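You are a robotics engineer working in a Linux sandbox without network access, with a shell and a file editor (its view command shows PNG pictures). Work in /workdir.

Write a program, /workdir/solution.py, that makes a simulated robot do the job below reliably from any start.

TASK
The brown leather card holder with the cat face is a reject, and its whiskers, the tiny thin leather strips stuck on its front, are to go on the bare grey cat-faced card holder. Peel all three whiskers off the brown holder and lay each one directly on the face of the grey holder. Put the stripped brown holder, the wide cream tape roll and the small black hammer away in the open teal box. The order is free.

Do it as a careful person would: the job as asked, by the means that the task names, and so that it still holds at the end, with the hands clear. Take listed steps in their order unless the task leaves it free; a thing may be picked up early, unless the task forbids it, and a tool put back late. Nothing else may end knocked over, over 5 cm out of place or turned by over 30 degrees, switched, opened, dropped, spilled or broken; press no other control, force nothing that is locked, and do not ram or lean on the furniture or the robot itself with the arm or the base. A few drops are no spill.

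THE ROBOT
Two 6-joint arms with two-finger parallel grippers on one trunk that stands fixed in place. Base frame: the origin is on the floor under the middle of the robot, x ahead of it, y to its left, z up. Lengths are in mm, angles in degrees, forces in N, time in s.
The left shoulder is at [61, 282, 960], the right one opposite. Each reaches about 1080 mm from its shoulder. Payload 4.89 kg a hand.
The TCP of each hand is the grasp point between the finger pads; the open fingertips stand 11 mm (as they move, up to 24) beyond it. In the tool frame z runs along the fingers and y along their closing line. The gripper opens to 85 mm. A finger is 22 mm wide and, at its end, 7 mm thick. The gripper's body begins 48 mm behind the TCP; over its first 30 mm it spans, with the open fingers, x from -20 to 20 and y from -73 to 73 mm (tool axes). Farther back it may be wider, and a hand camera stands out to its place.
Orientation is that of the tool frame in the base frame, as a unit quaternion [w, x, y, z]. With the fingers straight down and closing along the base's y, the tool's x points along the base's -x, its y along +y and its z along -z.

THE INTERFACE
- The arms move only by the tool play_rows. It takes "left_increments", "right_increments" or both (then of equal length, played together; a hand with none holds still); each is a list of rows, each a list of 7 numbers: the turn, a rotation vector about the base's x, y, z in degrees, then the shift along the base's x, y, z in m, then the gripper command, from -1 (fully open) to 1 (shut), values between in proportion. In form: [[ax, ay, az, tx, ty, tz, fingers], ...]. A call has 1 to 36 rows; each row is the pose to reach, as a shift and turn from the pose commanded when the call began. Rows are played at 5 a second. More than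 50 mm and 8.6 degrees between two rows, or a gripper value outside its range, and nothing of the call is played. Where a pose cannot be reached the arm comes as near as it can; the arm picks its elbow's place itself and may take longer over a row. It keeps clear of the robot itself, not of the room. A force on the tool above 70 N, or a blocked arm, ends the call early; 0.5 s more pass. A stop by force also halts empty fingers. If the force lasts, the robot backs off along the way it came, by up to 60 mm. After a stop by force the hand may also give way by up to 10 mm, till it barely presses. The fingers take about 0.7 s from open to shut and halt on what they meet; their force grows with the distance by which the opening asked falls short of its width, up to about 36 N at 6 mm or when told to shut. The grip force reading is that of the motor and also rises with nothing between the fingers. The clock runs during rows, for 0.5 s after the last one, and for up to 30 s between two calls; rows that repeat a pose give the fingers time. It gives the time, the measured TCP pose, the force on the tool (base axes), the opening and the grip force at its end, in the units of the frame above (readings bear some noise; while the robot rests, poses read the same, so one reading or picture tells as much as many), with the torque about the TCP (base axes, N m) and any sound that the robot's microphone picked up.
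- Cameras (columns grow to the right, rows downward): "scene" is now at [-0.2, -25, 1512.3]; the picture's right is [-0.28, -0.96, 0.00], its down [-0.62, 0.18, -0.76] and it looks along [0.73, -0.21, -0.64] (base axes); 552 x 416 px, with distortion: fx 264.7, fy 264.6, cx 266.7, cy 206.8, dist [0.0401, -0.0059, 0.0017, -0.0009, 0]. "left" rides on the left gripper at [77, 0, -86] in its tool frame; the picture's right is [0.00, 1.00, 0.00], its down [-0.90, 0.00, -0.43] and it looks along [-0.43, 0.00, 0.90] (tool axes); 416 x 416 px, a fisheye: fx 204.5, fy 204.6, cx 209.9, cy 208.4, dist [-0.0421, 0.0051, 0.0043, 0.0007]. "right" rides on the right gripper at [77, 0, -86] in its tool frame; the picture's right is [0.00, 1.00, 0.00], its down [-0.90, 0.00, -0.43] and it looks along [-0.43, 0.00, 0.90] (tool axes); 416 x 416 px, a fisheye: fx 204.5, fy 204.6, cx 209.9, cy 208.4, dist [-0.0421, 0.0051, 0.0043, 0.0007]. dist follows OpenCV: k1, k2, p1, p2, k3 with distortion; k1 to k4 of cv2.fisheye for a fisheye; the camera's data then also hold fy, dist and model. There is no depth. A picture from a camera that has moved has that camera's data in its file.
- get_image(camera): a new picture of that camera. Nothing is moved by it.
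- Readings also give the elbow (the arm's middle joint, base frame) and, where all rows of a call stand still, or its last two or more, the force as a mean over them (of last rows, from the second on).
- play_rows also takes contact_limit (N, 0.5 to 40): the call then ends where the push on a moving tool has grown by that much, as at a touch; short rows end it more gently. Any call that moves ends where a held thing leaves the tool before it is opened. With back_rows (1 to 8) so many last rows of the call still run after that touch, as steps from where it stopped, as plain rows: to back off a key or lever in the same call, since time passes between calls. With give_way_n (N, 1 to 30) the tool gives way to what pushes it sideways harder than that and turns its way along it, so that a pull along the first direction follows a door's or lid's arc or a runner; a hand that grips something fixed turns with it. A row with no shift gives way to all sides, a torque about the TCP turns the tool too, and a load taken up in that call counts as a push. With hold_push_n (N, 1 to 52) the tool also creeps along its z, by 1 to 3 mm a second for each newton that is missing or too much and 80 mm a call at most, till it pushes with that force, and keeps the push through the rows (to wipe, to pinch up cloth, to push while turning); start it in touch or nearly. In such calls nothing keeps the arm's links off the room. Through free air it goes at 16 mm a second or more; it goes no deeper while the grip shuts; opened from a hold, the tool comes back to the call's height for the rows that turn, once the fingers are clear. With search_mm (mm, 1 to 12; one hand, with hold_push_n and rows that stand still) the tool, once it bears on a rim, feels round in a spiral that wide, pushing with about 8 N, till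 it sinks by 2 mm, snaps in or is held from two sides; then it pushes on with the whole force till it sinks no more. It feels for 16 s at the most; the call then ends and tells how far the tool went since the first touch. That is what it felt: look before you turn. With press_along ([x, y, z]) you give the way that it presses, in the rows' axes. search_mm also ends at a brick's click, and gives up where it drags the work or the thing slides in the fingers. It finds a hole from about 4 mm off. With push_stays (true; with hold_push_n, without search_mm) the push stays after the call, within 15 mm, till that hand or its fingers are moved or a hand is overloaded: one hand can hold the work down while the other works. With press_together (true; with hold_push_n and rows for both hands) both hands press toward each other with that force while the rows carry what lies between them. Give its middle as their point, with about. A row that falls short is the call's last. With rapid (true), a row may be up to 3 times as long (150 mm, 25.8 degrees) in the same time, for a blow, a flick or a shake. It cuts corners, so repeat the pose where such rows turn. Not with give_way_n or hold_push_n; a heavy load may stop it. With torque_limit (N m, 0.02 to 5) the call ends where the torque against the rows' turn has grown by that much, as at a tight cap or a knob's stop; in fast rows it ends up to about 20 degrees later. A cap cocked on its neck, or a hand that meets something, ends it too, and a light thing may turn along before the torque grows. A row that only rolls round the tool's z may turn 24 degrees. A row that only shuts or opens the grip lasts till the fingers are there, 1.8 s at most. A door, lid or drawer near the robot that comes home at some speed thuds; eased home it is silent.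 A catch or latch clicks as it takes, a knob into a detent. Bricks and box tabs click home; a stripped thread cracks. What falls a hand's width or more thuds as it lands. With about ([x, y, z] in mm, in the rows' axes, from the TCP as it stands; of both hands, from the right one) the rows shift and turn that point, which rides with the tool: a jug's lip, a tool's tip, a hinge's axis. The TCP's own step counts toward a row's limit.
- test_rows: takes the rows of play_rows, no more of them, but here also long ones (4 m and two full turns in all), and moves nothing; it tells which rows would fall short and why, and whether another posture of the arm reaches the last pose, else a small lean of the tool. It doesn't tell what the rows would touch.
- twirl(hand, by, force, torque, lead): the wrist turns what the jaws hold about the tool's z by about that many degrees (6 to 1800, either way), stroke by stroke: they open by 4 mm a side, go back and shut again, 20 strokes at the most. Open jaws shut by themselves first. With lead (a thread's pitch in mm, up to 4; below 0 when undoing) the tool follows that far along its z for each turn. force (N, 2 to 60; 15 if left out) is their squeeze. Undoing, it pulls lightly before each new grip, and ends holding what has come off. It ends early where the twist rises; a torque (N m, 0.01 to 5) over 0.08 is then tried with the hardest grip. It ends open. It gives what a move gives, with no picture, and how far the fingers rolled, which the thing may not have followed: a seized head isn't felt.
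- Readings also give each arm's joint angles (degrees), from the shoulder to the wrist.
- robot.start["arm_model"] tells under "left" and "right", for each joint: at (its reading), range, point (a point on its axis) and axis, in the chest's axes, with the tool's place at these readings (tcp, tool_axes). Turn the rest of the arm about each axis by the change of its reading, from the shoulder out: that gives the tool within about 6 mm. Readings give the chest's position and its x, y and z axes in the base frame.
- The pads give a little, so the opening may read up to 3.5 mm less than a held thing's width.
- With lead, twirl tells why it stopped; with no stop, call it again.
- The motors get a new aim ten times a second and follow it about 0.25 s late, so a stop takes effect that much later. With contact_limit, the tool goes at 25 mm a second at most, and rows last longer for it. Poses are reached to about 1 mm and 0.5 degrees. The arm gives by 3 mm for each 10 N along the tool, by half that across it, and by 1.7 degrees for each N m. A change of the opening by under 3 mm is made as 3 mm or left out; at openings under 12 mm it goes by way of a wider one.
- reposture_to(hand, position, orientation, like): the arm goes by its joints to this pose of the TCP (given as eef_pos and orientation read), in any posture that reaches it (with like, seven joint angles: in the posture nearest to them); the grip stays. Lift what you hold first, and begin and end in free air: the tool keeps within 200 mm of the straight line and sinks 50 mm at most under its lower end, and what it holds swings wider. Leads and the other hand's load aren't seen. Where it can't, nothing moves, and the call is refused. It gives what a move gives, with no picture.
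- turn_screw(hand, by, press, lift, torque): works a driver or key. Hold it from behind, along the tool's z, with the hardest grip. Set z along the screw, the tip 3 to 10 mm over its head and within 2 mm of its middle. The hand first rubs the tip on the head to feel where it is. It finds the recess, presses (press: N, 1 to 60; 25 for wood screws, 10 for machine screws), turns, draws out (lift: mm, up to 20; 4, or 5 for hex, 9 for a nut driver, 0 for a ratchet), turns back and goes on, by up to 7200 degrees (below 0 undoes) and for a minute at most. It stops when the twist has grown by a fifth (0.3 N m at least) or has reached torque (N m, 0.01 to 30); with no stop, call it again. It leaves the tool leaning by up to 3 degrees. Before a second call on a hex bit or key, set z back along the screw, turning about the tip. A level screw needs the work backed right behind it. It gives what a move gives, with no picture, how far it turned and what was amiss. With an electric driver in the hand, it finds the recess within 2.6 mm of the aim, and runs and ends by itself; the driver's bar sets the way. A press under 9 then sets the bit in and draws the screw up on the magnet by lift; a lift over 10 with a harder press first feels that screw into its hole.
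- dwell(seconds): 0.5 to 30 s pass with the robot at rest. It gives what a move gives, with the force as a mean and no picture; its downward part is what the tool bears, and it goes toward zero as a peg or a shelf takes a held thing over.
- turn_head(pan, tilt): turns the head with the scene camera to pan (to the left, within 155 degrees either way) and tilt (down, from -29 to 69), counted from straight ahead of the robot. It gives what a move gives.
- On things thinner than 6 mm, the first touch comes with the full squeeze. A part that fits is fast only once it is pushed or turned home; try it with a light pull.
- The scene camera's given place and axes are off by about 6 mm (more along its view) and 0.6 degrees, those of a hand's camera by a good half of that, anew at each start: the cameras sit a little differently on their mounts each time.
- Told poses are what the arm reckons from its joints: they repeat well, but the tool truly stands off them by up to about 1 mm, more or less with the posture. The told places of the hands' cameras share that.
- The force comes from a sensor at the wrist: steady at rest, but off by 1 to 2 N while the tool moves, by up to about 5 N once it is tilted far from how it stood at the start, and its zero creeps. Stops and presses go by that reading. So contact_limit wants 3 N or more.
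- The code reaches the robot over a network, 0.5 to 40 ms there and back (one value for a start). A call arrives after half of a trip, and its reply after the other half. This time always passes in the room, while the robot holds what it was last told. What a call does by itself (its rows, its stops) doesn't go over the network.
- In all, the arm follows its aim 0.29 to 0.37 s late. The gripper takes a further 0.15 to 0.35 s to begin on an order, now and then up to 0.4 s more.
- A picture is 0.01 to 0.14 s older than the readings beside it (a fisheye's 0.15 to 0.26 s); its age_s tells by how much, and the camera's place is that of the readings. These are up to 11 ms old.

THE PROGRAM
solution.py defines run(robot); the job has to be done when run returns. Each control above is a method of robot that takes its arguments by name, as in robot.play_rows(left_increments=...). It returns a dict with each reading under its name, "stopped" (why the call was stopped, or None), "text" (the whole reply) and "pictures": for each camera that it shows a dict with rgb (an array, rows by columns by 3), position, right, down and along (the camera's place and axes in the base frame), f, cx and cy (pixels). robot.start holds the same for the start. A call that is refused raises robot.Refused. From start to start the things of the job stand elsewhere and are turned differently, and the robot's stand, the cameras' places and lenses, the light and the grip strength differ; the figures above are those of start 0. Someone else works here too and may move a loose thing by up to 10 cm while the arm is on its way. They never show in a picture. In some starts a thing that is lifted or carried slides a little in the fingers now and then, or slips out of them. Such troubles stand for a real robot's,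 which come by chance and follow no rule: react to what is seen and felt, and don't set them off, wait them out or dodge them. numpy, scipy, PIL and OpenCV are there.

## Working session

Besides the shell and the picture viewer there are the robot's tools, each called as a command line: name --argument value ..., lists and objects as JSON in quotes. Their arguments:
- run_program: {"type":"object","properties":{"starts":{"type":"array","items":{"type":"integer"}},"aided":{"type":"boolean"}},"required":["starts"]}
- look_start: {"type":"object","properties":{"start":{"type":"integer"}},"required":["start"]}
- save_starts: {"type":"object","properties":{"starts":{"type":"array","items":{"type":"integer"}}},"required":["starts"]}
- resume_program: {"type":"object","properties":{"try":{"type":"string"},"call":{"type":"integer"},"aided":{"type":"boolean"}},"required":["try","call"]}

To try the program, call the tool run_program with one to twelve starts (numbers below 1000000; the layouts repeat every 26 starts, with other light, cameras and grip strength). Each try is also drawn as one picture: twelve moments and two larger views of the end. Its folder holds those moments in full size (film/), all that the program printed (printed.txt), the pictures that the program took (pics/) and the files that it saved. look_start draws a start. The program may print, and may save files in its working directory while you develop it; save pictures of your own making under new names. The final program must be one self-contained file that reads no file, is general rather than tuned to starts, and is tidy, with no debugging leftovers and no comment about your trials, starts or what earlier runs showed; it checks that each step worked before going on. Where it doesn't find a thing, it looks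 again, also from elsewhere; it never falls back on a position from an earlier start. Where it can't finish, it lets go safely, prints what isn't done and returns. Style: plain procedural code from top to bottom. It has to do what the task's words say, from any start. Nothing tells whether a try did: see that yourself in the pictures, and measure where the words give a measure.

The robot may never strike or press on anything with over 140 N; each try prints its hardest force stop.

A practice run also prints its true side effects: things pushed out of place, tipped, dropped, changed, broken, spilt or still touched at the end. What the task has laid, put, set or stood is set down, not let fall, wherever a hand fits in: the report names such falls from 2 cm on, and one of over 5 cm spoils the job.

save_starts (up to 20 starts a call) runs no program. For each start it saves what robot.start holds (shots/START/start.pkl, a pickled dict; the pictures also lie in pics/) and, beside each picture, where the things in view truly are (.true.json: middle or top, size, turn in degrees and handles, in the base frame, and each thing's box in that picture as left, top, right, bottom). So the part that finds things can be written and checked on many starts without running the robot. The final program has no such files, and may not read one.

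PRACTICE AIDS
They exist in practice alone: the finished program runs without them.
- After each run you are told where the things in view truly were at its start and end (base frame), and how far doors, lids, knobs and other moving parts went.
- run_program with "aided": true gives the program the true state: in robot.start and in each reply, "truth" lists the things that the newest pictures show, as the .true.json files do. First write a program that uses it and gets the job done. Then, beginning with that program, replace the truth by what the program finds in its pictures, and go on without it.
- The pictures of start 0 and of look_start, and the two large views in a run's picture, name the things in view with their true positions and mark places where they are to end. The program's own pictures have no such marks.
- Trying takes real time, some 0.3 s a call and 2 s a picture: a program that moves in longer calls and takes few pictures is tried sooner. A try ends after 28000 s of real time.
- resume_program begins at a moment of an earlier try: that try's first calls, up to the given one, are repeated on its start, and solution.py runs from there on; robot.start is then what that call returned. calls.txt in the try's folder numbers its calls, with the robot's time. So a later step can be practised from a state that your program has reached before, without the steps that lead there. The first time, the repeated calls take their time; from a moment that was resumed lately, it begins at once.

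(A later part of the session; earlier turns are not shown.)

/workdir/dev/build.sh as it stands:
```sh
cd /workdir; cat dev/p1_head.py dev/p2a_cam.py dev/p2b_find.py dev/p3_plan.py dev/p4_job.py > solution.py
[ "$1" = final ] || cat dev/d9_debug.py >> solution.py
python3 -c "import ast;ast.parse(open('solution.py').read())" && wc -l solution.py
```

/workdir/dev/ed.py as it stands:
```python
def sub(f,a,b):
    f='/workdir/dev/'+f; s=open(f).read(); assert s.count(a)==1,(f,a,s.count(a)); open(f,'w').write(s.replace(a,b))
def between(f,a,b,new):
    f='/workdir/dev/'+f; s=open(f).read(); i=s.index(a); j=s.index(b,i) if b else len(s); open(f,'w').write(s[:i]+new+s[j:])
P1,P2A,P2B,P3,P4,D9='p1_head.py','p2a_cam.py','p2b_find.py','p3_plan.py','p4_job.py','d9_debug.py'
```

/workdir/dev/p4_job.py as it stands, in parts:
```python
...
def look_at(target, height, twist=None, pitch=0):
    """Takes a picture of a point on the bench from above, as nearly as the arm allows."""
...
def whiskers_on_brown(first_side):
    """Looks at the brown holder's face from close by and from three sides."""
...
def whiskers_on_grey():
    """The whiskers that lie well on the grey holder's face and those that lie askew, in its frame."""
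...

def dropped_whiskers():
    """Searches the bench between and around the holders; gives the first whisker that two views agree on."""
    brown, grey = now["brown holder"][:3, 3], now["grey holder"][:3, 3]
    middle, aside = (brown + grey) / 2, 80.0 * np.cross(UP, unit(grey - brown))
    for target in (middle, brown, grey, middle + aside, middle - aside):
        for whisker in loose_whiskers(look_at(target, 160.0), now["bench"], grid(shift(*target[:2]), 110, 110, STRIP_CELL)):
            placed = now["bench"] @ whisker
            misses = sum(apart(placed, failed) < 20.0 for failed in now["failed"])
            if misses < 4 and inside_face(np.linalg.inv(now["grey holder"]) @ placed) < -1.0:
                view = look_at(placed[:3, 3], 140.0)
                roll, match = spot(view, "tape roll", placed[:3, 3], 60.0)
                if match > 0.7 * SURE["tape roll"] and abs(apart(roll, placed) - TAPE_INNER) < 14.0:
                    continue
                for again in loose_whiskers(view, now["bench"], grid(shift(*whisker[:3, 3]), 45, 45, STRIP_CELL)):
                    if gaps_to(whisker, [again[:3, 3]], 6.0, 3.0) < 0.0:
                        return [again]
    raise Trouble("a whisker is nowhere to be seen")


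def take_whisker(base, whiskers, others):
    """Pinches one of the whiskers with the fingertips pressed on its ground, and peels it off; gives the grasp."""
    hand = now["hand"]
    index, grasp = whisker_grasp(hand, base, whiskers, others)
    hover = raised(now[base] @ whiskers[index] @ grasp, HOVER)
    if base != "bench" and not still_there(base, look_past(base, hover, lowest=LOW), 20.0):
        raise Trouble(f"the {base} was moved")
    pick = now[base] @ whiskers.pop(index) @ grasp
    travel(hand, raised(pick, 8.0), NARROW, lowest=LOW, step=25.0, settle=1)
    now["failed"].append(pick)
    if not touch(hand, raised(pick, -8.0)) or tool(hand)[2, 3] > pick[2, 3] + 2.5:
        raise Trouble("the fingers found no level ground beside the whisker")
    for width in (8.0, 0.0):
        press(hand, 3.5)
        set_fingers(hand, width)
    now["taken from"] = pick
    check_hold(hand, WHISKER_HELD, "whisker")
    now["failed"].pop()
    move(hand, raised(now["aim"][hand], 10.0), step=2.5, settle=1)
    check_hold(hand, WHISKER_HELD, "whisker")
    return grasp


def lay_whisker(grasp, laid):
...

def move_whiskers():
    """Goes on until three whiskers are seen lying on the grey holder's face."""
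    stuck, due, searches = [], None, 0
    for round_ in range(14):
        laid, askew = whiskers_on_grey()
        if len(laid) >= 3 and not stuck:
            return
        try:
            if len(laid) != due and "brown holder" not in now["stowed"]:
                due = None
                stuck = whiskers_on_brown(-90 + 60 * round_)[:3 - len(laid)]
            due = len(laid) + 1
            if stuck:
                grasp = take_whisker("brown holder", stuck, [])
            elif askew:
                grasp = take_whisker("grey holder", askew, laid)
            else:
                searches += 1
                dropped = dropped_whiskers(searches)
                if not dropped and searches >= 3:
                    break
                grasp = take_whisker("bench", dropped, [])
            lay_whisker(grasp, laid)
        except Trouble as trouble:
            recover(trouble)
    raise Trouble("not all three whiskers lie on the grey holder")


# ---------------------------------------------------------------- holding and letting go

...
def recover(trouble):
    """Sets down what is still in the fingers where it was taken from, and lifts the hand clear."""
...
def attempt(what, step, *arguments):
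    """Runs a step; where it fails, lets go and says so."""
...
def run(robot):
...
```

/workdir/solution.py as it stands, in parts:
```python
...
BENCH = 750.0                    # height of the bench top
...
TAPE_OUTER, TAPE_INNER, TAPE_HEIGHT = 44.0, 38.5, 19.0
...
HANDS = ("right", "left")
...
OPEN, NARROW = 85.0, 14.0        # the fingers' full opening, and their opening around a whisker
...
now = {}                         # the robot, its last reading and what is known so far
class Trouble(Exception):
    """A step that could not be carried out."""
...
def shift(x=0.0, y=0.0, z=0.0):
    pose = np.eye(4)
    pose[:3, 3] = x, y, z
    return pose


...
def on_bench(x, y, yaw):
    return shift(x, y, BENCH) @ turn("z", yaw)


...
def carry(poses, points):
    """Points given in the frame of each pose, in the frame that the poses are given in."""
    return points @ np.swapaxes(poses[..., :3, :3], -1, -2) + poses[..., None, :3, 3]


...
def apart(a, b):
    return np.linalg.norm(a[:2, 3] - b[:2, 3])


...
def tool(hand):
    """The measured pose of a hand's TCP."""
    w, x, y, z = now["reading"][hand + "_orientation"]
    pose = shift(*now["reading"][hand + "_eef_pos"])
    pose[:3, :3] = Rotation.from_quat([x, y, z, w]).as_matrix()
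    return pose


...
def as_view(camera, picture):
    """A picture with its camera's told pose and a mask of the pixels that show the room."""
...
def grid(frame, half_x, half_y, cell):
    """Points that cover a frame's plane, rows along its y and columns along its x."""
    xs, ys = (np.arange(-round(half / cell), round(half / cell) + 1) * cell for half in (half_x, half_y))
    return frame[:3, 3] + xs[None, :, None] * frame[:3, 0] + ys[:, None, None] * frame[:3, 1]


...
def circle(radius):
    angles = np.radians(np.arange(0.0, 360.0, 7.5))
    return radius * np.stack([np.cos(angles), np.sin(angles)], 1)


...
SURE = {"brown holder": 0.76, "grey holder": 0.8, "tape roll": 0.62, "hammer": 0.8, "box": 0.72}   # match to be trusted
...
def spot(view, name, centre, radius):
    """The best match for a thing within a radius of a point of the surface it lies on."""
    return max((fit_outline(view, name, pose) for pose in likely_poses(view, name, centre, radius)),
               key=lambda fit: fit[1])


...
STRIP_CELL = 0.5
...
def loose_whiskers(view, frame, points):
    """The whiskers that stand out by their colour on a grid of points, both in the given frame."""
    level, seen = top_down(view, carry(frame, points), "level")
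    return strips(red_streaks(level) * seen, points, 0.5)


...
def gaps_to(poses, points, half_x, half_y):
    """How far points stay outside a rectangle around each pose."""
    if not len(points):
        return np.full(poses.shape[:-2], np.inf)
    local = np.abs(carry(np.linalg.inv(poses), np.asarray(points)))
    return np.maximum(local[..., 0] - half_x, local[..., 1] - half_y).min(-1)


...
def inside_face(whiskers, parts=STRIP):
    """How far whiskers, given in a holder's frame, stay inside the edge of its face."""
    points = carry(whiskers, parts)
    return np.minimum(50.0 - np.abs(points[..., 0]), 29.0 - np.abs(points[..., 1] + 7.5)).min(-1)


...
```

```bash
cd /workdir; cat dev/p2b_find.py
```

```text
# ---------------------------------------------------------------- finding things by their outlines

def outline(corners, cue, closed=True):
    """Points along an anticlockwise outline, as rows of place, outward normal and colour cue."""
    corners = np.array(corners, float)
    rows = []
    for a, b in zip(corners, np.roll(corners, -1, 0) if closed else corners[1:]):
        count, along = max(round(np.linalg.norm(b - a) / 3.0), 1), unit(b - a)
        rows += [(*(a + (b - a) * (i + 0.5) / count), along[1], -along[0], *cue) for i in range(count)]
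    return np.array(rows)


def circle(radius):
    angles = np.radians(np.arange(0.0, 360.0, 7.5))
    return radius * np.stack([np.cos(angles), np.sin(angles)], 1)


def mirrored(corners):
    return corners + [(-x, y) for x, y in corners[::-1]]


# A cue weighs the logarithms of red, green and blue; it is higher inside the outline than outside.
REDDER, DULLER, DARKER = (6.5, -6.5, 0.0), (2.7, -4.0, -1.4), (-0.7, -0.7, -0.7)
CREAMIER, LESS_TEAL = (11.0, 0.0, -8.5), (12.0, -6.0, -6.0)
POCKET = mirrored([(50, -36.5), (50, 22), (10, 21), (7, 14.5), (2, 12.5)])
EARS = mirrored([(50, 22), (50, 27), (39, 37), (28, 33), (12, 36)])

# For each thing: the height of its outline, the turn after which it looks the same, and the outline.
SHAPES = {
    "brown holder": (2.5, 360, np.r_[outline(POCKET, REDDER), outline(EARS, DULLER, closed=False)]),
    "grey holder": (2.5, 360, outline([(50, -36.5)] + EARS + [(-50, -36.5)], DULLER)),
    "tape roll": (TAPE_HEIGHT, 1, np.r_[outline(circle(TAPE_OUTER), CREAMIER), outline(circle(TAPE_INNER)[::-1], CREAMIER)]),
    "hammer": (8.0, 360, outline([(-80, -27.5), (-63, -27.5), (-63, -6), (79, -7), (79, 7), (-63, 6), (-63, 27.5),
                                  (-80, 27.5)], DARKER)),
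    "box": (BOX_RIM, 90, outline(mirrored([(63, -63), (63, 63)]), LESS_TEAL)),
}
SURE = {"brown holder": 0.76, "grey holder": 0.8, "tape roll": 0.62, "hammer": 0.8, "box": 0.72}   # match to be trusted


def likely_poses(view, name, centre, radius):
    """The few poses around a centre at which the thing's outline matches the picture's edges best."""
    height, symmetry, rows = SHAPES[name]
    rows = rows[::2]
    cell = max(1.5, (camera_pose(view)[2, 3] - BENCH - height) / 120.0)
    rim, side = int(np.hypot(rows[:, 0], rows[:, 1]).max() / cell) + 1, 2 * int(radius / cell) + 1
    points = grid(shift(*centre + height * UP), *[(side // 2 + rim) * cell] * 2, cell)
    level, seen = top_down(view, points, "level")
    cues, kinds = np.unique(rows[:, 4:], axis=0, return_inverse=True)
    facing = {}
    for kind, cue in enumerate(cues.astype(np.float32)):
        down_y, down_x = np.gradient(-4.0 * cv2.GaussianBlur(level @ cue, (0, 0), 1.3))
        steep = np.hypot(down_x, down_y) + 1e-6
        for way, (x, y) in enumerate(circle(1.0)[::2].astype(np.float32)):
            facing[kind, way] = np.where(seen, (x * down_x + y * down_y) * np.tanh(steep) / steep, np.float32(0.3))
    best, best_yaw = np.full((side, side), -np.inf), np.zeros((side, side))
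    for yaw in np.arange(0.0, symmetry, 5.0):
        spots = np.round(rows[:, :2] @ turn("z", yaw)[:2, :2].T / cell).astype(int) + rim
        ways = np.round((np.degrees(np.arctan2(rows[:, 3], rows[:, 2])) + yaw) / 15.0).astype(int) % 24
        score = np.zeros((side, side), np.float32)
        for (x, y), kind, way in zip(spots, kinds.ravel(), ways):
            score += facing[kind, way][y:y + side, x:x + side]
        best_yaw[score > best] = yaw
        best = np.maximum(best, score)
    poses = []
    for _ in range(40):
        y, x = np.unravel_index(np.argmax(best), best.shape)
        poses.append(shift(*points[y + rim, x + rim] - height * UP) @ turn("z", best_yaw[y, x]))
        cv2.circle(best, (int(x), int(y)), round(20 / cell), -len(rows), -1)
    return list(itertools.islice((pose for pose in poses if has_its_colours(view, name, pose)), 4)) or poses[:1]


def fit_outline(view, name, pose):
    """Slides and turns the outline onto the picture's edges; gives the pose and how well they match (up to 1)."""
    height, symmetry, rows = SHAPES[name]
    offsets = np.arange(-60, 61) * 0.25
    span = round((1.2 + 0.005 * np.linalg.norm(camera_pose(view)[:3, 3] - pose[:3, 3])) / 0.25)
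    lever = np.radians(rows[:, 0] * rows[:, 3] - rows[:, 1] * rows[:, 2])
    across = np.insert(rows[:, None, :2] + offsets[:, None] * rows[:, None, 2:4], 2, height, axis=-1)
    for pace in (2.0, 0.7, 0.25):
        level, seen = top_down(view, carry(pose, across), "level")
        profile = np.sum(level * rows[:, None, 4:], -1)
        seen = np.roll(seen, span, 1) & np.roll(seen, -span, 1)
        steps = seen * (np.roll(profile, span, 1) - np.roll(profile, -span, 1))
        steps[:, :span] = steps[:, -span:] = 0.0
        paces = pace * np.arange(-3, 4)
        moves = np.array(list(itertools.product(paces, paces, 0.8 * paces if symmetry > 1 else [0.0])))
        slid = np.clip(np.round(moves @ np.c_[rows[:, 2:4], lever].T / 0.25).astype(int) + 60, 0, 120)
        met = steps[np.arange(len(rows)), slid]
        best = np.argmax(np.sum(met / (2.0 + np.abs(met)), 1))
        pose = pose @ shift(*moves[best, :2]) @ turn("z", moves[best, 2])
    match = np.tanh(met[best]).sum() / max(seen[:, 60].sum(), 0.7 * len(rows))
    return pose, match if has_its_colours(view, name, pose) else 0.0


def has_its_colours(view, name, pose):
    """Tells the brown holder from the grey one, the hammer from shapes on the tan floor, the box by its walls."""
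    if name.endswith("holder"):
        level, seen = top_down(view, grid(pose @ shift(0.0, -8.0, FACE), 44, 20, 4.0), "level")
        return seen.any() and (np.median(redness(level)[seen]) > 0.22) == (name == "brown holder")
    if name == "hammer":
        level, seen = top_down(view, grid(pose @ shift(-25.0), 70, 40, 4.0), "level")
        return seen.any() and np.percentile((level[..., 0] - level[..., 2])[seen], 25) < 0.15
    if name == "box":
        level, seen = top_down(view, grid(raised(pose, BOX_RIM), 52, 52, 4.0), "level")
        inside = redness(level)[seen]
        if len(inside) < 50 or np.percentile(inside, 6) < max(np.median(inside) - 0.35, -0.13):
            return False
        walls = [pose @ turn("z", side) @ shift(BOX_OUTER, 0.0, 55.0) @ turn("y", 90) for side in range(0, 360, 90)]
        facing = [grid(wall, 36, 54, 9.0) for wall in walls if (camera_pose(view)[:3, 3] - wall[:3, 3]) @ wall[:3, 2] > 30.0]
        if facing:
            level, seen = top_down(view, np.array(facing), "level")
            return seen.sum() < 20 or np.median(redness(level)[seen]) < -0.27
    return True


def redness(level):
    return level[..., 0] - level[..., 1]


def spot(view, name, centre, radius):
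    """The best match for a thing within a radius of a point of the surface it lies on."""
    return max((fit_outline(view, name, pose) for pose in likely_poses(view, name, centre, radius)),
               key=lambda fit: fit[1])


# ---------------------------------------------------------------- finding whiskers

STRIP_CELL = 0.5
STRIP = np.array([(x, 0.0, 0.0) for x in np.linspace(-WHISKER_LENGTH / 2, WHISKER_LENGTH / 2, 9)])
NOSE = np.c_[circle(4.5)[::6] + (0.0, -7.5), np.full(8, FACE)]
LIP = np.array([(x, 19.0, FACE) for x in range(-32, 33, 4)])       # where the pocket's mouth bulges
POCKET_EDGE = np.insert(outline(POCKET, REDDER)[:, :2], 2, FACE, axis=1)


def disc(diameter):
    return cv2.getStructuringElement(cv2.MORPH_ELLIPSE, (2 * round(diameter / STRIP_CELL / 2) + 1,) * 2)


def strips(evidence, points, least):
    """The whisker-long streaks in a map of evidence (0 to 1) over a grid of points, the clearest first."""
    evidence, found = evidence.astype(np.float32), []
    half = round(11.0 / STRIP_CELL)
    lines = np.zeros((18, 2 * half + 1, 2 * half + 1), np.float32)
    for line, end in zip(lines, np.round(half * np.array([turn("z", 10 * i)[:2, 0] for i in range(18)])).astype(int)):
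        cv2.line(line, (half - end).tolist(), (half + end).tolist(), 1.0)
    for _ in range(6):
        widened = cv2.dilate(evidence, disc(2.0))
        scores = np.array([cv2.filter2D(widened, -1, line / line.sum(), borderType=cv2.BORDER_CONSTANT) for line in lines])
        way, y, x = np.unravel_index(np.argmax(scores), scores.shape)
        if scores[way, y, x] < least:
            break
        pose = shift(*points[y, x]) @ turn("z", 10 * way)
        for _ in range(3):
            along, across = np.abs((points - pose[:3, 3]) @ pose[:3, :2]).transpose(2, 0, 1)
            near = (along < 16.0) & (across < 4.5)
            weights = evidence[near] ** 2 + 1e-9
            axis = np.linalg.eigh(np.cov(points[near, :2].T, aweights=weights))[1][:, 1]
            pose = shift(*np.average(points[near], 0, weights)) @ turn("z", np.degrees(np.arctan2(axis[1], axis[0])))
        if evidence[(along > 19.0) & (along < 30.0) & (across < 4.5)].sum() < 0.5 * evidence[near].sum():
            found.append(pose)
        evidence[near] = 0.0
    return found


def red_streaks(level):
    """Evidence for thin things that are redder than their ground, away from the bench's edge and the tan floor."""
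    red = cv2.GaussianBlur(redness(level), (0, 0), 1.0)
    ground = cv2.blur(cv2.morphologyEx(red, cv2.MORPH_OPEN, disc(8.0)), (9, 9))
    floor = (level[..., 1] - level[..., 2] > np.maximum(red + 0.12, 0.27)).astype(np.uint8)
    floor = cv2.dilate(cv2.erode(floor, disc(6.0)), disc(44.0))
    return np.clip((red - np.maximum(ground + 0.05, 0.1)) / 0.12, 0.0, 1.0) * (floor == 0)


def stuck_whiskers(sightings):
    """The whiskers on the brown holder, in its frame. Brown on brown, they show by their dark flanks alone."""
    points = grid(shift(0.0, -8.0, FACE), 64, 44, STRIP_CELL)
    x, y = np.abs(points[..., 0]), points[..., 1]
    plain = (x < 42.0) & (y > -29.0) & (y < 17.5) & (np.hypot(x, y - 21.0) > 13.0) & (np.hypot(x, y + 7.5) > 7.5)
    beyond = (x > 51.0) | (y < -38.0) | (y > 23.0)
    streaks = []
    for view, pose in sightings:
        level, seen = top_down(view, carry(pose, points), "level")
        dark = cv2.morphologyEx(cv2.GaussianBlur(level[..., :2].mean(-1), (0, 0), 0.7), cv2.MORPH_BLACKHAT, disc(3.0))
        flanks = np.clip((dark - np.median(dark[plain]) * 2.0) / 0.08, 0.0, 1.0)
        streaks.append(cv2.dilate(seen * (flanks * plain + red_streaks(level) * beyond), disc(2.0)))
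    return strips(np.mean(streaks, 0), points, 0.55)


def loose_whiskers(view, frame, points):
    """The whiskers that stand out by their colour on a grid of points, both in the given frame."""
    level, seen = top_down(view, carry(frame, points), "level")
    return strips(red_streaks(level) * seen, points, 0.5)
```

```bash
cd /workdir; cat dev/p3_plan.py; cat dev/d9_debug.py
```

```text
# ---------------------------------------------------------------- ways to take and to place

def resting(pose, points, z):
    """The pose, raised or lowered until the lowest of its points lies at height z."""
    return raised(pose, z - carry(pose, points)[:, 2].min())


def pad_corners(width):
    return np.array([(x, y * (width / 2 + 7.5), fingertip(width)) for x in (-11, 11) for y in (-1, 1)])


def pinch(x, y, yaw, pitch, roll, width, z):
    """A tool pose whose fingertips reach down to height z with their lowest stretch at (x, y)."""
    pose = pointing_down(yaw, pitch, roll)
    lowest = np.array([np.clip(pitch / 15.0, -1.0, 1.0) * 7.0, 0.0, fingertip(width)])
    pose[:2, 3] = np.array([x, y]) - (pose[:3, :3] @ lowest)[:2]
    return resting(pose, pad_corners(width), z)


def nearness(poses):
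    """How far places in the box's frame lie from its middle towards the robot."""
    return poses[..., :2, 3] @ unit(np.linalg.inv(now["box"])[:2, 3])


def holder_ways():
    """The holder is taken across its pocket near one end and let in with its other end first."""
    body = np.array([(x * 51.0, y * 37.5, z) for x in (-1, 1) for y in (-1, 1) for z in (0.0, FACE)])
    grasps, places = [], []
    for end, flip, pitch in itertools.product((0, 180), (0, 180), range(0, 41, 8)):
        grasp = shift(0.0, -8.0) @ turn("z", end) @ pinch(-36.0, 0.0, flip, -pitch if flip else pitch, 0.0, 59.0, 0.0)
        grasps.append((grasp, 0.2 * pitch + 5.0 * (flip == 0), end))
    for end, side, slope, ahead, aside in itertools.product((0, 180), range(0, 360, 90), range(30, 66, 4),
                                                            range(-8, 25, 8), (-6, 0, 6)):
        place = turn("z", side) @ shift(ahead, aside) @ turn("y", slope) @ turn("z", end)
        short = max(45.0 - ahead - 51.0 * np.cos(np.radians(slope)), 0.0)
        places.append((resting(place, body, BOX_FLOOR), 1.5 * slope + 2.0 * short, end))
    return dict(body=body, grasps=grasps, places=places, wide=70.0, held=(52.0, 66.0), free=70.0, feel=8.0, leeway=14.0)


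def tape_ways():
    """The roll is taken by its wall and let in with its other side first, towards the box's near corner."""
    body = np.array([(x, y, z) for x, y in circle(TAPE_OUTER)[::2] for z in (0.0, TAPE_HEIGHT)])
    wall = (TAPE_OUTER + TAPE_INNER) / 2
    grasps, places = [], []
    for around in range(0, 360, 30):
        for flip, pitch in itertools.product((0, 180), (-30, -15, 0, 15, 30)):
            grasp = turn("z", around) @ pinch(0.0, wall, flip, pitch, 0.0, 6.0, 6.0 - abs(pitch) / 15.0)
            grasps.append((grasp, 0.4 * abs(pitch) + clutter(now["tape roll"] @ turn("z", around) @ shift(0.0, 58.0)), around))
        for side, slope, x, y in itertools.product(range(0, 360, 45), (6, 12, 18, 24), (-10, 0, 10), (-10, 0, 10)):
            place = shift(x, y) @ turn("z", side) @ turn("x", slope) @ turn("z", -around)
            places.append((resting(place, body, BOX_FLOOR), slope - 0.5 * nearness(place), around))
    return dict(body=body, grasps=grasps, places=places, wide=22.0, held=(2.0, 12.0), free=16.0, feel=0.0, leeway=20.0)


def clutter(pose):
    """How unlike the bare cloth the latest picture looks around a place where a finger is to go down."""
    level, seen = top_down(now["views"][-1], grid(pose, 22, 12, 2.0), "level")
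    around, seen_around = top_down(now["views"][-1], grid(pose, 120, 120, 8.0), "level")
    if not seen.any():
        return 20.0
    return 15.0 * (np.percentile(level[seen] @ DULLER, 80) - np.percentile(around[seen_around] @ DULLER, 15))


def hammer_ways():
    """The hammer is longer than the box: it goes in head first and leans from corner to corner."""
    half, radius = HAMMER_LENGTH / 2, HEAD_THICKNESS / 2
    body = np.array([(x - half + radius, y * HEAD_LENGTH / 2, z + radius) for y in (-1, 1)
                     for x, z in ((radius, 0), (-radius, 0), (0, radius), (0, -radius))]
                    + [(x, y, 1.0) for x in np.linspace(-60.0, half, 15) for y in (-7.0, 7.0)])
    grasps, places = [], []
    for x, flip, pitch, roll in itertools.product((-20, -5, 10, 25, 40), (0, 180), range(-40, 41, 10), range(-24, 25, 12)):
        grasp = pinch(x, 0.0, flip, pitch, roll, 14.0, 1.0)
        grasps.append((grasp, 0.5 * (x + 20) + 30.0 * (x > 25) + 0.5 * abs(pitch) + 2.0 * abs(roll), 0))
    for corner, slope, gap, roll in itertools.product(range(45, 360, 90), (35, 40, 45, 52, 60), (40, 46, 54), (-20, 0, 20)):
        head = turn("z", corner) @ shift(gap - BOX_INNER * 2 ** 0.5)
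        place = head @ turn("y", -slope) @ turn("x", roll) @ shift(half - radius, 0.0, -radius)
        cost = slope + max(gap, 46) + 0.15 * nearness(head) + 1.5 * abs(roll)
        places.append((resting(place, body, BOX_FLOOR), cost, 0))
    return dict(body=body, grasps=grasps, places=places, wide=38.0, held=(7.0, 20.0), free=28.0, feel=0.0, leeway=40.0)


WAYS = {"brown holder": holder_ways, "tape roll": tape_ways, "hammer": hammer_ways}


def room_inside(poses, points):
    """How far points that enter the box stay from its walls; the poses are in the box's frame."""
    spots = carry(poses, points)
    return np.maximum(BOX_INNER - np.abs(spots[..., :2]).max(-1), spots[..., 2] - BOX_RIM).min(-1)


def room_outside(poses, width):
    """How far a hand at these poses stays from the outside of the box."""
    if "box" not in now:
        return np.full(poses.shape[:-2], np.inf)
    spots = carry(np.linalg.inv(now["box"]) @ poses, hand_outline(width))
    return np.maximum(np.abs(spots[..., :2]).max(-1) - BOX_OUTER, spots[..., 2] - BOX_RIM).min(-1)


def best_drop(hand, ways, grasp, key, spare):
    """The cheapest placement in the box for a thing held at this grasp, as its cost and the tool's pose."""
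    places = np.array([place for place, _, other in ways["places"] if other == key])
    costs = np.array([cost for _, cost, other in ways["places"] if other == key])
    drops = now["box"] @ places @ grasp
    good = reachable(hand, drops, spare) & reachable(hand, raised(drops, OVER_RIM), spare)
    if not good.any():
        return np.inf, None
    places, drops, costs = places[good], drops[good], costs[good]
    room = np.minimum(room_inside(places, ways["body"]), room_inside(places @ grasp, hand_outline(ways["free"])))
    costs = costs + 0.15 * tilt_of(drops) + 3.0 * np.maximum(8.0 - room, 0.0) + np.where(room < 3.5, np.inf, 0.0)
    return costs.min(), drops[np.argmin(costs)]


def best_grasp(name, ways, hands):
    """The hand and the grasp that bring a thing into the box with the least tilting and the most room."""
    body = hand_outline(ways["wide"])
    options = []
    for hand, (grasp, cost, key) in itertools.product(hands, ways["grasps"]):
        pick = now[name] @ grasp
        if not (reachable(hand, pick, 6.0) and reachable(hand, at_height(pick, TRAVEL), 6.0)):
            continue
        if carry(pick, body)[body[:, 2] < -30.0, 2].min() < BENCH + 22.0 or room_outside(pick, ways["wide"]) < 8.0:
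            continue
        cost += sum(40.0 * (apart(pick, failed) < 25.0) for failed in now["failed"])
        options.append((cost + best_drop(hand, ways, grasp, key, 6.0)[0] + 10.0 * (hand != now["hand"]), hand, grasp, key))
    cost, hand, grasp, key = min(options, key=lambda option: option[0], default=(np.inf, None, None, None))
    if not np.isfinite(cost):
        raise Trouble(f"neither arm can bring the {name} into the box")
    return hand, grasp, key


def gaps_to(poses, points, half_x, half_y):
    """How far points stay outside a rectangle around each pose."""
    if not len(points):
        return np.full(poses.shape[:-2], np.inf)
    local = np.abs(carry(np.linalg.inv(poses), np.asarray(points)))
    return np.maximum(local[..., 0] - half_x, local[..., 1] - half_y).min(-1)


def points_of(whiskers):
    return [point for whisker in whiskers for point in carry(whisker, STRIP)]


def cheapest(hand, poses, costs, what):
    """The number of the cheapest tool pose that is in reach and clear of the box."""
    costs = costs + 0.02 * np.abs(posture(hand, poses)[1] - posture(hand, now["aim"][hand])[1])
    for index in np.argsort(np.where(reachable(hand, poses, 4.0), costs, np.inf))[:3000]:
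        if reachable(hand, poses[index], 4.0) and room_outside(poses[index], NARROW) > 8.0:
            return index
    raise Trouble("the hand can't get to " + what)


def in_the_way(whisker):
    """The holders' noses, and the edges of those that a whisker (in the base frame) lies beside."""
    points = []
    for name in {"brown holder", "grey holder"} - set(now["stowed"]):
        beside = inside_face(np.linalg.inv(now[name]) @ whisker, STRIP[4:5]) < 0.0
        points += list(carry(now[name], POCKET_EDGE if beside else NOSE))
    return points


def whisker_grasp(hand, base, whiskers, others):
    """The whisker that is best taken first, and the grasp on it, with the fingers on level ground.

    A whisker is curved and rolls out of pads that span all of it, so it is taken by one half.
    """
    placed = [now[base] @ whisker for whisker in whiskers + others]
    options, poses, costs = [], [], []
    for index, whisker in enumerate(placed[:len(whiskers)]):
        crowd = points_of(placed[:index] + placed[index + 1:]) + in_the_way(whisker)
        for x, flip in itertools.product(range(-18, 19), (0, 180)):
            options.append((index, pinch(x, 0.0, flip, 0.0, 0.0, NARROW, 0.0)))
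            poses.append(whisker @ options[-1][1])
            gap, lip = (gaps_to(poses[-1], points, *FOOTPRINT) for points in (crowd, carry(now[base], LIP)))
            costs.append(0.12 * (abs(x) - 9.0) ** 2 + 2.0 * max(3.0 - gap, 0.0) + 20.0 * np.clip(2.0 - gap, 0.0, 2.0)
                         + max(4.0 - lip, 0.0) + sum(12.0 * (apart(poses[-1], failed) < 6.0) for failed in now["failed"]))
    return options[cheapest(hand, np.array(poses), np.array(costs), "a whisker")]


def whisker_place(hand, grasp, laid):
    """Where on the grey holder's face the held whisker goes: beside the nose, and clear of those laid before."""
    x, y, yaw = np.reshape(np.meshgrid(np.arange(-34, 35, 4), np.arange(-28, 13, 2), np.arange(0, 360, 10)), (3, -1))
    places = np.tile(np.eye(4), (len(x), 1, 1))
    places[:, :3, :3] = Rotation.from_rotvec(yaw[:, None] * UP, degrees=True).as_matrix()
    places[:, :3, 3] = np.c_[x, y, np.full(len(x), FACE)]
    costs = np.min([np.hypot(x - a, y - b) + 0.3 * np.abs((yaw - angle + 90) % 180 - 90)
                    for a, b, angle in ((-26, 4, -10), (-26, -18, 10), (26, -8, 0))], 0)
    costs += 4.0 * np.maximum(5.0 - gaps_to(places @ grasp, points_of(laid), *FOOTPRINT), 0.0)
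    costs += 4.0 * np.maximum(4.0 - gaps_to(places, points_of(laid) + list(NOSE), WHISKER_LENGTH / 2, 2.5), 0.0)
    costs += 10.0 * np.maximum(5.0 - inside_face(places), 0.0)
    return places[cheapest(hand, now["grey holder"] @ places @ grasp, costs, "the grey holder's face")]


def inside_face(whiskers, parts=STRIP):
    """How far whiskers, given in a holder's frame, stay inside the edge of its face."""
    points = carry(whiskers, parts)
    return np.minimum(50.0 - np.abs(points[..., 0]), 29.0 - np.abs(points[..., 1] + 7.5)).min(-1)


import pickle, time, traceback
_log = open("log.txt", "w")
def _say(*a):
    print("%6.1f" % now["reading"]["time_s"], *a, file=_log, flush=True)
def _who():
    return "/".join(f.name for f in traceback.extract_stack()[:-2] if f.name in globals() and f.name[0] != "_" and f.name not in ("run", "attempt", "go", "move"))[-60:]
def _p(p): return "(%.1f %.1f %.1f y%.0f)" % (*p[:3, 3], yaw_of(p))
_play, _look, _spot, _fit, _strips, _still, _run, _recover, _cal = play, look, spot, fit_outline, strips, still_there, run, recover, calibrate
def play(hand, poses, **o):
    s = _play(hand, poses, **o); r = now["reading"]
    _say("play", hand, _who(), len(poses), o or "", r[hand + "_eef_pos"], "goal", np.round(poses[-1][:3, 3], 1).tolist(), "tilt %.0f" % tilt_of(poses[-1]), "F", r[hand + "_wrist_force"], "T", r[hand + "_wrist_torque"], "w", r[hand + "_width"], (s or "")[:60], [l for l in r["text"].splitlines() if "sound" in l or "hear" in l] or "")
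    return s
def look():
    hand = now["hand"]; r = now["robot"].get_image(camera=hand); now["n"] = now.get("n", 0) + 1
    now["views"].append(as_view(hand, r["pictures"][hand]))
    tag = "%02d_%s" % (now["n"], _who().replace("/", "-")[-40:])
    pickle.dump({"pic": r["pictures"][hand], "truth": r.get("truth"), "hand": hand, "tool": tool(hand), "width": opening(hand), "now": {k: v for k, v in now.items() if k in SHAPES or k == "mount"}}, open(tag + ".pkl", "wb"))
    _say("LOOK", tag, [(t["name"][:9], t.get("centre"), t.get("yaw"), t.get("tilt")) for t in r.get("truth") or [] if any(w in t["name"] for w in ("holder", "whisker", "tape roll", "hammer", "gift")) and "centre" in t])
    return now["views"][-1]
def spot(view, name, centre, radius):
    p, m = _spot(view, name, centre, radius); _say("  spot", name, _p(p), "%.2f" % m); return p, m
def strips(e, p, l):
    f = _strips(e, p, l); _say("  strips", [_p(x) for x in f]); return f
def still_there(name, view, slack):
    b = now[name]; m = _fit(view, name, b)[1]; s = _still(name, view, slack); _say("  still", name, _p(b), _p(now[name]), "%.2f" % m, s); return s
def recover(t):
    _say("TROUBLE", t); _recover(t)
def calibrate(views):
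    ok = _cal(views); m = now["mount"][views[0]["camera"]]; _say("  calibrate", ok, np.round(m[:3, 3], 1), np.round(Rotation.from_matrix(m[:3, :3]).as_rotvec(degrees=True), 2)); return ok
def run(robot):
    try: _run(robot)
    except Exception: print(traceback.format_exc()[-900:]); _say(traceback.format_exc())
    print("end %.0f s" % now["reading"]["time_s"])
```

```bash
cd /workdir; cat > /tmp/e1.py <<'EOF'
exec(open('dev/ed.py').read())
between(P4,'def dropped_whiskers():','def take_whisker(','''def dropped_whiskers():
    """Searches the bench outwards from the holders; gives the first whisker that two views agree on."""
    brown, grey = now["brown holder"][:3, 3], now["grey holder"][:3, 3]
    middle = on_bench(*((brown + grey) / 2)[:2], np.degrees(np.arctan2(*(grey - brown)[1::-1])))
    spots = [(0, 0), (-85, 0), (85, 0), (0, 85), (0, -85)] + list(circle(210.0)[::6])
    for target in carry(middle, np.insert(np.array(spots, float), 2, 0.0, axis=1)):
        for whisker in loose_whiskers(look_at(target, 160.0), now["bench"], grid(shift(*target[:2]), 110, 110, STRIP_CELL)):
            placed = now["bench"] @ whisker
            misses = sum(apart(placed, failed) < 20.0 for failed in now["failed"])
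            if misses < 4 and inside_face(np.linalg.inv(now["grey holder"]) @ placed) < -1.0:
                view = look_at(placed[:3, 3], 140.0)
                roll, match = spot(view, "tape roll", placed[:3, 3], 60.0)
                if match > 0.7 * SURE["tape roll"] and abs(apart(roll, placed) - TAPE_INNER) < 14.0:
                    continue
                for again in loose_whiskers(view, now["bench"], grid(shift(*whisker[:3, 3]), 45, 45, STRIP_CELL)):
                    if gaps_to(whisker, [again[:3, 3]], 6.0, 3.0) < 0.0:
                        return [again]
    now["searches"] += 1
    raise Trouble("a whisker is nowhere to be seen")


''')
between(P4,'def move_whiskers():','# ---------------------------------------------------------------- holding','''def move_whiskers():
    """Goes on until three whiskers are seen lying on the grey holder's face."""
    stuck, due = [], None
    for round_ in range(14):
        laid, askew = whiskers_on_grey()
        if len(laid) >= 3 and not stuck:
            now["stripped"] = True
            return
        if now["searches"] >= 2:
            break
        try:
            if len(laid) != due and "brown holder" not in now["stowed"]:
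                due = None
                stuck = whiskers_on_brown(-90 + 60 * round_)[:3 - len(laid)]
                now["stripped"] = not stuck
            due = len(laid) + 1
            if stuck:
                grasp = take_whisker("brown holder", stuck, [])
            elif askew:
                grasp = take_whisker("grey holder", askew, laid)
            else:
                grasp = take_whisker("bench", dropped_whiskers(), [])
            lay_whisker(grasp, laid)
        except Trouble as trouble:
            recover(trouble)
    raise Trouble("not all three whiskers lie on the grey holder")


''')
between(P4,'def run(robot):',None,'''def run(robot):
    now.clear()
    now.update(robot=robot, reading=robot.start, bench=shift(z=BENCH), mount={}, surveys={}, failed=[], stowed=[])
    now.update(aim={hand: tool(hand) for hand in HANDS}, width=dict.fromkeys(HANDS, OPEN))
    now.update(origin=None, searches=0, stripped=False)
    now["views"] = [as_view(camera, picture) for camera, picture in robot.start["pictures"].items()]
    if attempt("the whole job", get_bearings):
        whisker_hand = now["hand"]
        laid = attempt("moving the whiskers", move_whiskers)
        if now["stripped"]:
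            attempt("putting the brown holder away", put_away, "brown holder")
        else:
            print("Not done: putting the brown holder away (it may still carry a whisker)")
        attempt("putting the tape roll away", put_away, "tape roll")
        attempt("putting the hammer away", put_away, "hammer")
        if laid:
            attempt("changing hands", use, whisker_hand)
            attempt("keeping the whiskers on the grey holder", move_whiskers)
    attempt("drawing the hand back", park, now["hand"])
''')
s=open('dev/p4_job.py').read().replace('now["taken from"]','now["origin"]'); open('dev/p4_job.py','w').write(s)
EOF
python3 /tmp/e1.py; sh dev/build.sh; python3 -m pyflakes solution.py 2>/dev/null | head
```

```text
1247 solution.py
```

run_program --starts '[0,7,9,12,11,5]' --aided true

```text
start 0: the program ran to its end; ended at 307 s after 141 calls; force stops 0; side effects: none; picture: runs/014_start0/film.png
truly, at the start (base frame, mm): cat card holder middle [720.0, -13.0, 753.0], turned -59.0 degrees; brown cat holder middle [609.0, 114.0, 753.0], turned -45.0 degrees; double-sided tape roll middle [773.0, 143.0, 762.0], turned -45.0 degrees; small hammer middle [910.0, -201.0, 758.0], turned -134.0 degrees; folded leather liner sheet middle [684.0, 378.0, 759.0], its own corners [[446.0, 404.0, 758.0], [448.0, 400.0, 757.0], [664.0, 616.0, 757.0], [661.0, 619.0, 759.0]], 52% lying open; folded faux leather middle [697.0, 373.0, 758.0], its own corners [[565.0, 293.0, 761.0], [447.0, 399.0, 754.0], [664.0, 616.0, 755.0], [661.0, 619.0, 761.0]], 59% lying open; faux leather sheet middle [695.0, 377.0, 753.0], its own corners [[462.0, 408.0, 753.0], [722.0, 136.0, 753.0], [928.0, 352.0, 753.0], [667.0, 613.0, 753.0]],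 100% lying open; faux leather sheet middle [695.0, 376.0, 751.0], its own corners [[463.0, 409.0, 751.0], [722.0, 132.0, 751.0], [930.0, 350.0, 751.0], [667.0, 613.0, 751.0]], 100% lying open; leather offcut middle [502.0, 249.0, 751.0], turned -45.0 degrees; leather offcut middle [498.0, 238.0, 752.0], turned -45.0 degrees; leather offcut middle [483.0, 236.0, 752.0], turned -45.0 degrees; leather offcut middle [487.0, 220.0, 752.0], turned -45.0 degrees; leather offcut middle [457.0, 280.0, 751.0], turned -45.0 degrees; leather offcut middle [463.0, 223.0, 750.0], turned -45.0 degrees; leather offcut middle [445.0, 244.0, 751.0], turned -45.0 degrees; tape liner scrap middle [431.0, 245.0, 752.0], turned -45.0 degrees
truly, at the end (base frame, mm): cat card holder middle [720.0, -14.0, 753.0], turned -59.0 degrees; brown cat holder middle [876.0, 20.0, 757.0], turned -135.0 degrees; double-sided tape roll middle [871.0, 21.0, 769.0], turned 108.0 degrees; small hammer middle [881.0, 23.0, 813.0], turned -1.0 degrees; folded leather liner sheet middle [684.0, 378.0, 758.0], its own corners [[446.0, 404.0, 758.0], [448.0, 400.0, 757.0], [664.0, 616.0, 757.0], [661.0, 619.0, 759.0]], 52% lying open; folded faux leather middle [697.0, 373.0, 758.0], its own corners [[565.0, 293.0, 761.0], [447.0, 399.0, 754.0], [664.0, 616.0, 755.0], [661.0, 619.0, 761.0]], 59% lying open; faux leather sheet middle [695.0, 377.0, 753.0], its own corners [[462.0, 408.0, 753.0], [722.0, 136.0, 753.0], [928.0, 352.0, 753.0], [667.0, 613.0, 753.0]], 100% lying open
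truly, parts that move: table drawer slides from 0 (shut) to 280 (open) mm: 0 at the start, 0 to 0 on the way, 0 at the end
end 307 s

start 7: the program ran to its end; ended at 314 s after 149 calls; force stops 0; side effects: none; picture: runs/014_start7/film.png
truly, at the start (base frame, mm): cat card holder middle [720.0, -155.0, 753.0], turned -59.0 degrees; brown cat holder middle [609.0, -27.0, 753.0], turned -45.0 degrees; double-sided tape roll middle [773.0, 1.0, 762.0], turned -45.0 degrees; small hammer middle [876.0, -359.0, 758.0], turned -94.0 degrees; leather offcut middle [502.0, 107.0, 751.0], turned -45.0 degrees; leather offcut middle [498.0, 97.0, 752.0], turned -45.0 degrees; leather offcut middle [483.0, 95.0, 752.0], turned -45.0 degrees; leather offcut middle [487.0, 79.0, 752.0], turned -45.0 degrees; leather offcut middle [457.0, 138.0, 751.0], turned -45.0 degrees; leather offcut middle [463.0, 82.0, 750.0], turned -45.0 degrees; leather offcut middle [445.0, 103.0, 751.0], turned -45.0 degrees; tape liner scrap middle [439.0, 108.0, 752.0], turned -44.0 degrees; tape liner scrap middle [431.0, 104.0, 752.0], turned -45.0 degrees; tape liner scrap middle [425.0, 119.0, 752.0], turned -45.0 degrees; gift box middle [873.0, -117.0, 798.0], turned -45.0 degrees; leather offcut middle [424.0, 130.0, 751.0], turned -45.0 degrees
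truly, at the end (base frame, mm): cat card holder middle [720.0, -155.0, 753.0], turned -59.0 degrees; brown cat holder middle [865.0, -118.0, 757.0], turned 45.0 degrees; double-sided tape roll middle [859.0, -113.0, 773.0], turned -74.0 degrees; small hammer middle [872.0, -128.0, 816.0], turned -88.0 degrees
truly, parts that move: table drawer slides from 0 (shut) to 280 (open) mm: 0 at the start, 0 to 0 on the way, 0 at the end; rivet press ram slides from 0 (shut) to 26 (open) mm: -0 at the start, -0 to -0 on the way, -0 at the end
Trying again: the hammer was moved
end 314 s

start 9: the program ran to its end; ended at 305 s after 143 calls; force stops 0; side effects: none; picture: runs/014_start9/film.png
truly, at the start (base frame, mm): cat card holder middle [650.0, -84.0, 753.0], turned -59.0 degrees; brown cat holder middle [538.0, 44.0, 753.0], turned -45.0 degrees; double-sided tape roll middle [703.0, 72.0, 762.0], turned -45.0 degrees; small hammer middle [819.0, -269.0, 758.0], turned -147.0 degrees; leather offcut middle [431.0, 178.0, 751.0], turned -45.0 degrees; folded leather liner sheet middle [613.0, 307.0, 759.0], its own corners [[375.0, 333.0, 758.0], [377.0, 330.0, 757.0], [593.0, 546.0, 757.0], [590.0, 548.0, 759.0]], 52% lying open; leather offcut middle [428.0, 168.0, 752.0], turned -45.0 degrees; folded faux leather middle [626.0, 303.0, 758.0], its own corners [[494.0, 222.0, 761.0], [376.0, 328.0, 754.0], [593.0, 546.0, 755.0], [590.0, 548.0, 761.0]], 59% lying open; leather offcut middle [412.0, 166.0, 752.0], turned -45.0 degrees; leather offcut middle [416.0, 150.0, 752.0], turned -45.0 degrees; leather offcut middle [386.0, 209.0, 751.0], turned -45.0 degrees; faux leather sheet middle [624.0, 307.0, 753.0], its own corners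 [[391.0, 338.0, 753.0], [651.0, 65.0, 753.0], [857.0, 281.0, 753.0], [596.0, 543.0, 753.0]], 100% lying open; faux leather sheet middle [625.0, 305.0, 751.0], its own corners [[392.0, 338.0, 751.0], [651.0, 61.0, 751.0], [859.0, 279.0, 751.0], [596.0, 543.0, 751.0]], 100% lying open; leather offcut middle [392.0, 152.0, 750.0], turned -45.0 degrees; leather offcut middle [375.0, 174.0, 751.0], turned -45.0 degrees; tape liner scrap middle [368.0, 178.0, 752.0], turned -44.0 degrees
truly, at the end (base frame, mm): cat card holder middle [650.0, -84.0, 753.0], turned -59.0 degrees; brown cat holder middle [794.0, -47.0, 757.0], turned 46.0 degrees; double-sided tape roll middle [782.0, -43.0, 768.0], turned -79.0 degrees; small hammer middle [795.0, -46.0, 801.0], turned 179.0 degrees; folded leather liner sheet middle [613.0, 307.0, 758.0], its own corners [[375.0, 333.0, 758.0], [377.0, 330.0, 757.0], [593.0, 546.0, 757.0], [590.0, 548.0, 759.0]], 52% lying open; folded faux leather middle [626.0, 303.0, 758.0], its own corners [[494.0, 222.0, 761.0], [376.0, 328.0, 754.0], [593.0, 546.0, 755.0], [590.0, 548.0, 761.0]], 59% lying open
truly, parts that move: table drawer slides from 0 (shut) to 280 (open) mm: 0 at the start, 0 to 0 on the way, 0 at the end
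end 305 s

start 12: the program ran to its end; ended at 366 s after 176 calls; force stops 0; side effects: none; picture: runs/014_start12/film.png
truly, at the start (base frame, mm): cat card holder middle [685.0, 22.0, 753.0], turned -59.0 degrees; brown cat holder middle [574.0, 150.0, 753.0], turned -45.0 degrees; double-sided tape roll middle [738.0, 178.0, 762.0], turned -45.0 degrees; small hammer middle [835.0, -199.0, 758.0], turned -75.0 degrees; folded leather liner sheet middle [649.0, 413.0, 759.0], its own corners [[411.0, 439.0, 758.0], [413.0, 436.0, 757.0], [628.0, 651.0, 757.0], [626.0, 654.0, 759.0]], 52% lying open; folded faux leather middle [662.0, 408.0, 758.0], its own corners [[529.0, 328.0, 761.0], [411.0, 434.0, 754.0], [628.0, 651.0, 755.0], [626.0, 654.0, 761.0]], 59% lying open; faux leather sheet middle [659.0, 413.0, 753.0], its own corners [[427.0, 444.0, 753.0], [687.0, 171.0, 753.0], [893.0, 387.0, 753.0], [631.0, 648.0, 753.0]], 100% lying open; faux leather sheet middle [660.0, 411.0, 751.0], its own corners [[427.0, 444.0, 751.0], [686.0, 167.0, 751.0], [895.0, 385.0, 751.0], [631.0, 648.0, 751.0]], 100% lying open; leather offcut middle [463.0, 274.0, 752.0], turned -45.0 degrees; leather offcut middle [447.0, 272.0, 752.0], turned -45.0 degrees; leather offcut middle [422.0, 315.0, 751.0], turned -45.0 degrees; leather offcut middle [451.0, 256.0, 752.0], turned -45.0 degrees; leather offcut middle [428.0, 258.0, 750.0], turned -45.0 degrees; leather offcut middle [410.0, 280.0, 751.0], turned -45.0 degrees; leather offcut middle [388.0, 307.0, 751.0], turned -45.0 degrees; tape liner scrap middle [390.0, 296.0, 752.0], turned -45.0 degrees
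truly, at the end (base frame, mm): cat card holder middle [685.0, 22.0, 753.0], turned -59.0 degrees; brown cat holder middle [842.0, 56.0, 757.0], turned -136.0 degrees; double-sided tape roll middle [822.0, 58.0, 768.0], turned 102.0 degrees; small hammer middle [838.0, 61.0, 804.0], turned 93.0 degrees; folded leather liner sheet middle [649.0, 413.0, 758.0], its own corners [[411.0, 439.0, 758.0], [413.0, 436.0, 757.0], [628.0, 651.0, 757.0], [626.0, 654.0, 759.0]], 52% lying open; folded faux leather middle [662.0, 408.0, 758.0], its own corners [[529.0, 328.0, 761.0], [411.0, 434.0, 754.0], [628.0, 651.0, 755.0], [626.0, 654.0, 761.0]], 59% lying open; faux leather sheet middle [659.0, 413.0, 753.0], its own corners [[427.0, 444.0, 753.0], [687.0, 171.0, 753.0], [893.0, 387.0, 753.0], [631.0, 648.0, 753.0]], 100% lying open; faux leather sheet middle [660.0, 411.0, 751.0], its own corners [[427.0, 444.0, 751.0], [686.0, 167.0, 751.0], [895.0, 385.0, 751.0], [631.0, 648.0, 751.0]], 100% lying open
truly, parts that move: table drawer slides from 0 (shut) to 280 (open) mm: 0 at the start, 0 to 0 on the way, 0 at the end
Trying again: stopped in row 7 (right hand): the held thing left the tool; the commanded pose is now the measured one
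Trying again: stopped in row 13 (right hand): the held thing left the tool; the commanded pose is now the measured one
end 366 s

start 11: the program ran to its end; ended at 978 s after 461 calls; force stops 0; side effects: gift box was pushed out of place; gift box was dropped, not set down; picture: runs/014_start11/film.png
truly, at the start (base frame, mm): cat card holder middle [756.0, -49.0, 753.0], turned -59.0 degrees; brown cat holder middle [645.0, 79.0, 753.0], turned -45.0 degrees; double-sided tape roll middle [809.0, 108.0, 762.0], turned -45.0 degrees; small hammer middle [963.0, -214.0, 758.0], turned -68.0 degrees; leather offcut middle [534.0, 203.0, 752.0], turned -45.0 degrees; tape liner scrap middle [461.0, 225.0, 752.0], turned -45.0 degrees; leather offcut middle [518.0, 201.0, 752.0], turned -45.0 degrees; leather offcut middle [481.0, 209.0, 751.0], turned -45.0 degrees; thread wisp middle [459.0, 216.0, 750.0], turned -45.0 degrees; leather offcut middle [498.0, 188.0, 750.0], turned -45.0 degrees; folded leather liner sheet middle [720.0, 343.0, 759.0], its own corners [[481.0, 368.0, 758.0], [483.0, 365.0, 757.0], [699.0, 581.0, 757.0], [697.0, 583.0, 759.0]], 52% lying open; folded faux leather middle [732.0, 338.0, 758.0], its own corners [[600.0, 258.0, 761.0], [482.0, 364.0, 754.0], [699.0, 581.0, 755.0], [697.0, 583.0, 761.0]], 59% lying open; faux leather sheet middle [730.0, 342.0, 753.0], its own corners [[498.0, 373.0, 753.0], [757.0, 101.0, 753.0], [964.0, 316.0, 753.0], [702.0, 578.0, 753.0]], 100% lying open; faux leather sheet middle [731.0, 341.0, 751.0], its own corners [[498.0, 374.0, 751.0], [757.0, 97.0, 751.0], [966.0, 314.0, 751.0], [702.0, 578.0, 751.0]], 100% lying open
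truly, at the end (base frame, mm): cat card holder middle [756.0, -49.0, 753.0], turned -59.0 degrees; brown cat holder middle [656.0, 132.0, 765.0], turned -112.0 degrees; gift box top [632.0, 131.0, 760.0], turned -22.0 degrees; double-sided tape roll middle [809.0, 108.0, 762.0], turned -45.0 degrees; small hammer middle [936.0, -143.0, 758.0], turned -70.0 degrees
truly, parts that move: table drawer slides from 0 (shut) to 280 (open) mm: 0 at the start, 0 to 0 on the way, 0 at the end; rivet press ram slides from 0 (shut) to 26 (open) mm: -0 at the start, -0 to -0 on the way, -0 at the end
Trying again: stopped in row 7 (right hand): the held thing left the tool; the commanded pose is now the measured one
Trying again: the whisker is not between the fingers
Trying again: the whisker is not between the fingers
Trying again: the whisker is not between the fingers
Trying again: a whisker is nowhere to be seen
Trying again: a whisker is nowhere to be seen
Not done: moving the whiskers (not all three whiskers lie on the grey holder)
Trying again: stopped in row 6 (right hand): the held thing left the tool; the commanded pose is now the measured one
Not done: putting the brown holder away (the box is nowhere to be seen)
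Not done: putting the tape roll away (the tape roll is nowhere to be seen)
Trying again: the box is not where it was
Trying again: the hammer is not between the fingers
Trying again: the box is not where it was
Trying again: the box is not where it was
Trying again: the box is not where it was
Trying again: the box is not where it was
Trying again: the box is not where it was
Not done: putting the hammer away (the hammer is not in the box)
end 978 s

start 5: the program ran to its end; ended at 290 s after 139 calls; force stops 0; side effects: none; picture: runs/014_start5/film.png
truly, at the start (base frame, mm): cat card holder middle [756.0, -49.0, 753.0], turned -59.0 degrees; brown cat holder middle [645.0, 79.0, 753.0], turned -45.0 degrees; double-sided tape roll middle [809.0, 108.0, 762.0], turned -45.0 degrees; small hammer middle [941.0, -238.0, 758.0], turned 177.0 degrees; folded leather liner sheet middle [720.0, 343.0, 759.0], its own corners [[481.0, 368.0, 758.0], [483.0, 365.0, 757.0], [699.0, 581.0, 757.0], [697.0, 583.0, 759.0]], 52% lying open; folded faux leather middle [732.0, 338.0, 758.0], its own corners [[600.0, 258.0, 761.0], [482.0, 364.0, 754.0], [699.0, 581.0, 755.0], [697.0, 583.0, 761.0]], 59% lying open; faux leather sheet middle [730.0, 342.0, 753.0], its own corners [[498.0, 373.0, 753.0], [757.0, 101.0, 753.0], [964.0, 316.0, 753.0], [702.0, 578.0, 753.0]], 100% lying open; faux leather sheet middle [731.0, 341.0, 751.0], its own corners [[498.0, 374.0, 751.0], [757.0, 97.0, 751.0], [966.0, 314.0, 751.0], [702.0, 578.0, 751.0]], 100% lying open; leather offcut middle [534.0, 203.0, 752.0], turned -45.0 degrees; leather offcut middle [518.0, 201.0, 752.0], turned -45.0 degrees; leather offcut middle [493.0, 244.0, 751.0], turned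 -45.0 degrees; leather offcut middle [522.0, 185.0, 752.0], turned -45.0 degrees; leather offcut middle [498.0, 188.0, 750.0], turned -45.0 degrees; leather offcut middle [481.0, 209.0, 751.0], turned -45.0 degrees; leather offcut middle [459.0, 236.0, 751.0], turned -45.0 degrees; tape liner scrap middle [461.0, 225.0, 752.0], turned -45.0 degrees
truly, at the end (base frame, mm): cat card holder middle [756.0, -49.0, 753.0], turned -59.0 degrees; brown cat holder middle [913.0, -10.0, 757.0], turned -136.0 degrees; double-sided tape roll middle [890.0, -11.0, 768.0], turned 102.0 degrees; small hammer middle [908.0, -8.0, 805.0], turned 92.0 degrees
truly, parts that move: table drawer slides from 0 (shut) to 280 (open) mm: 0 at the start, 0 to 0 on the way, 0 at the end; rivet press ram slides from 0 (shut) to 26 (open) mm: -0 at the start, -0 to -0 on the way, -0 at the end
end 290 s
```

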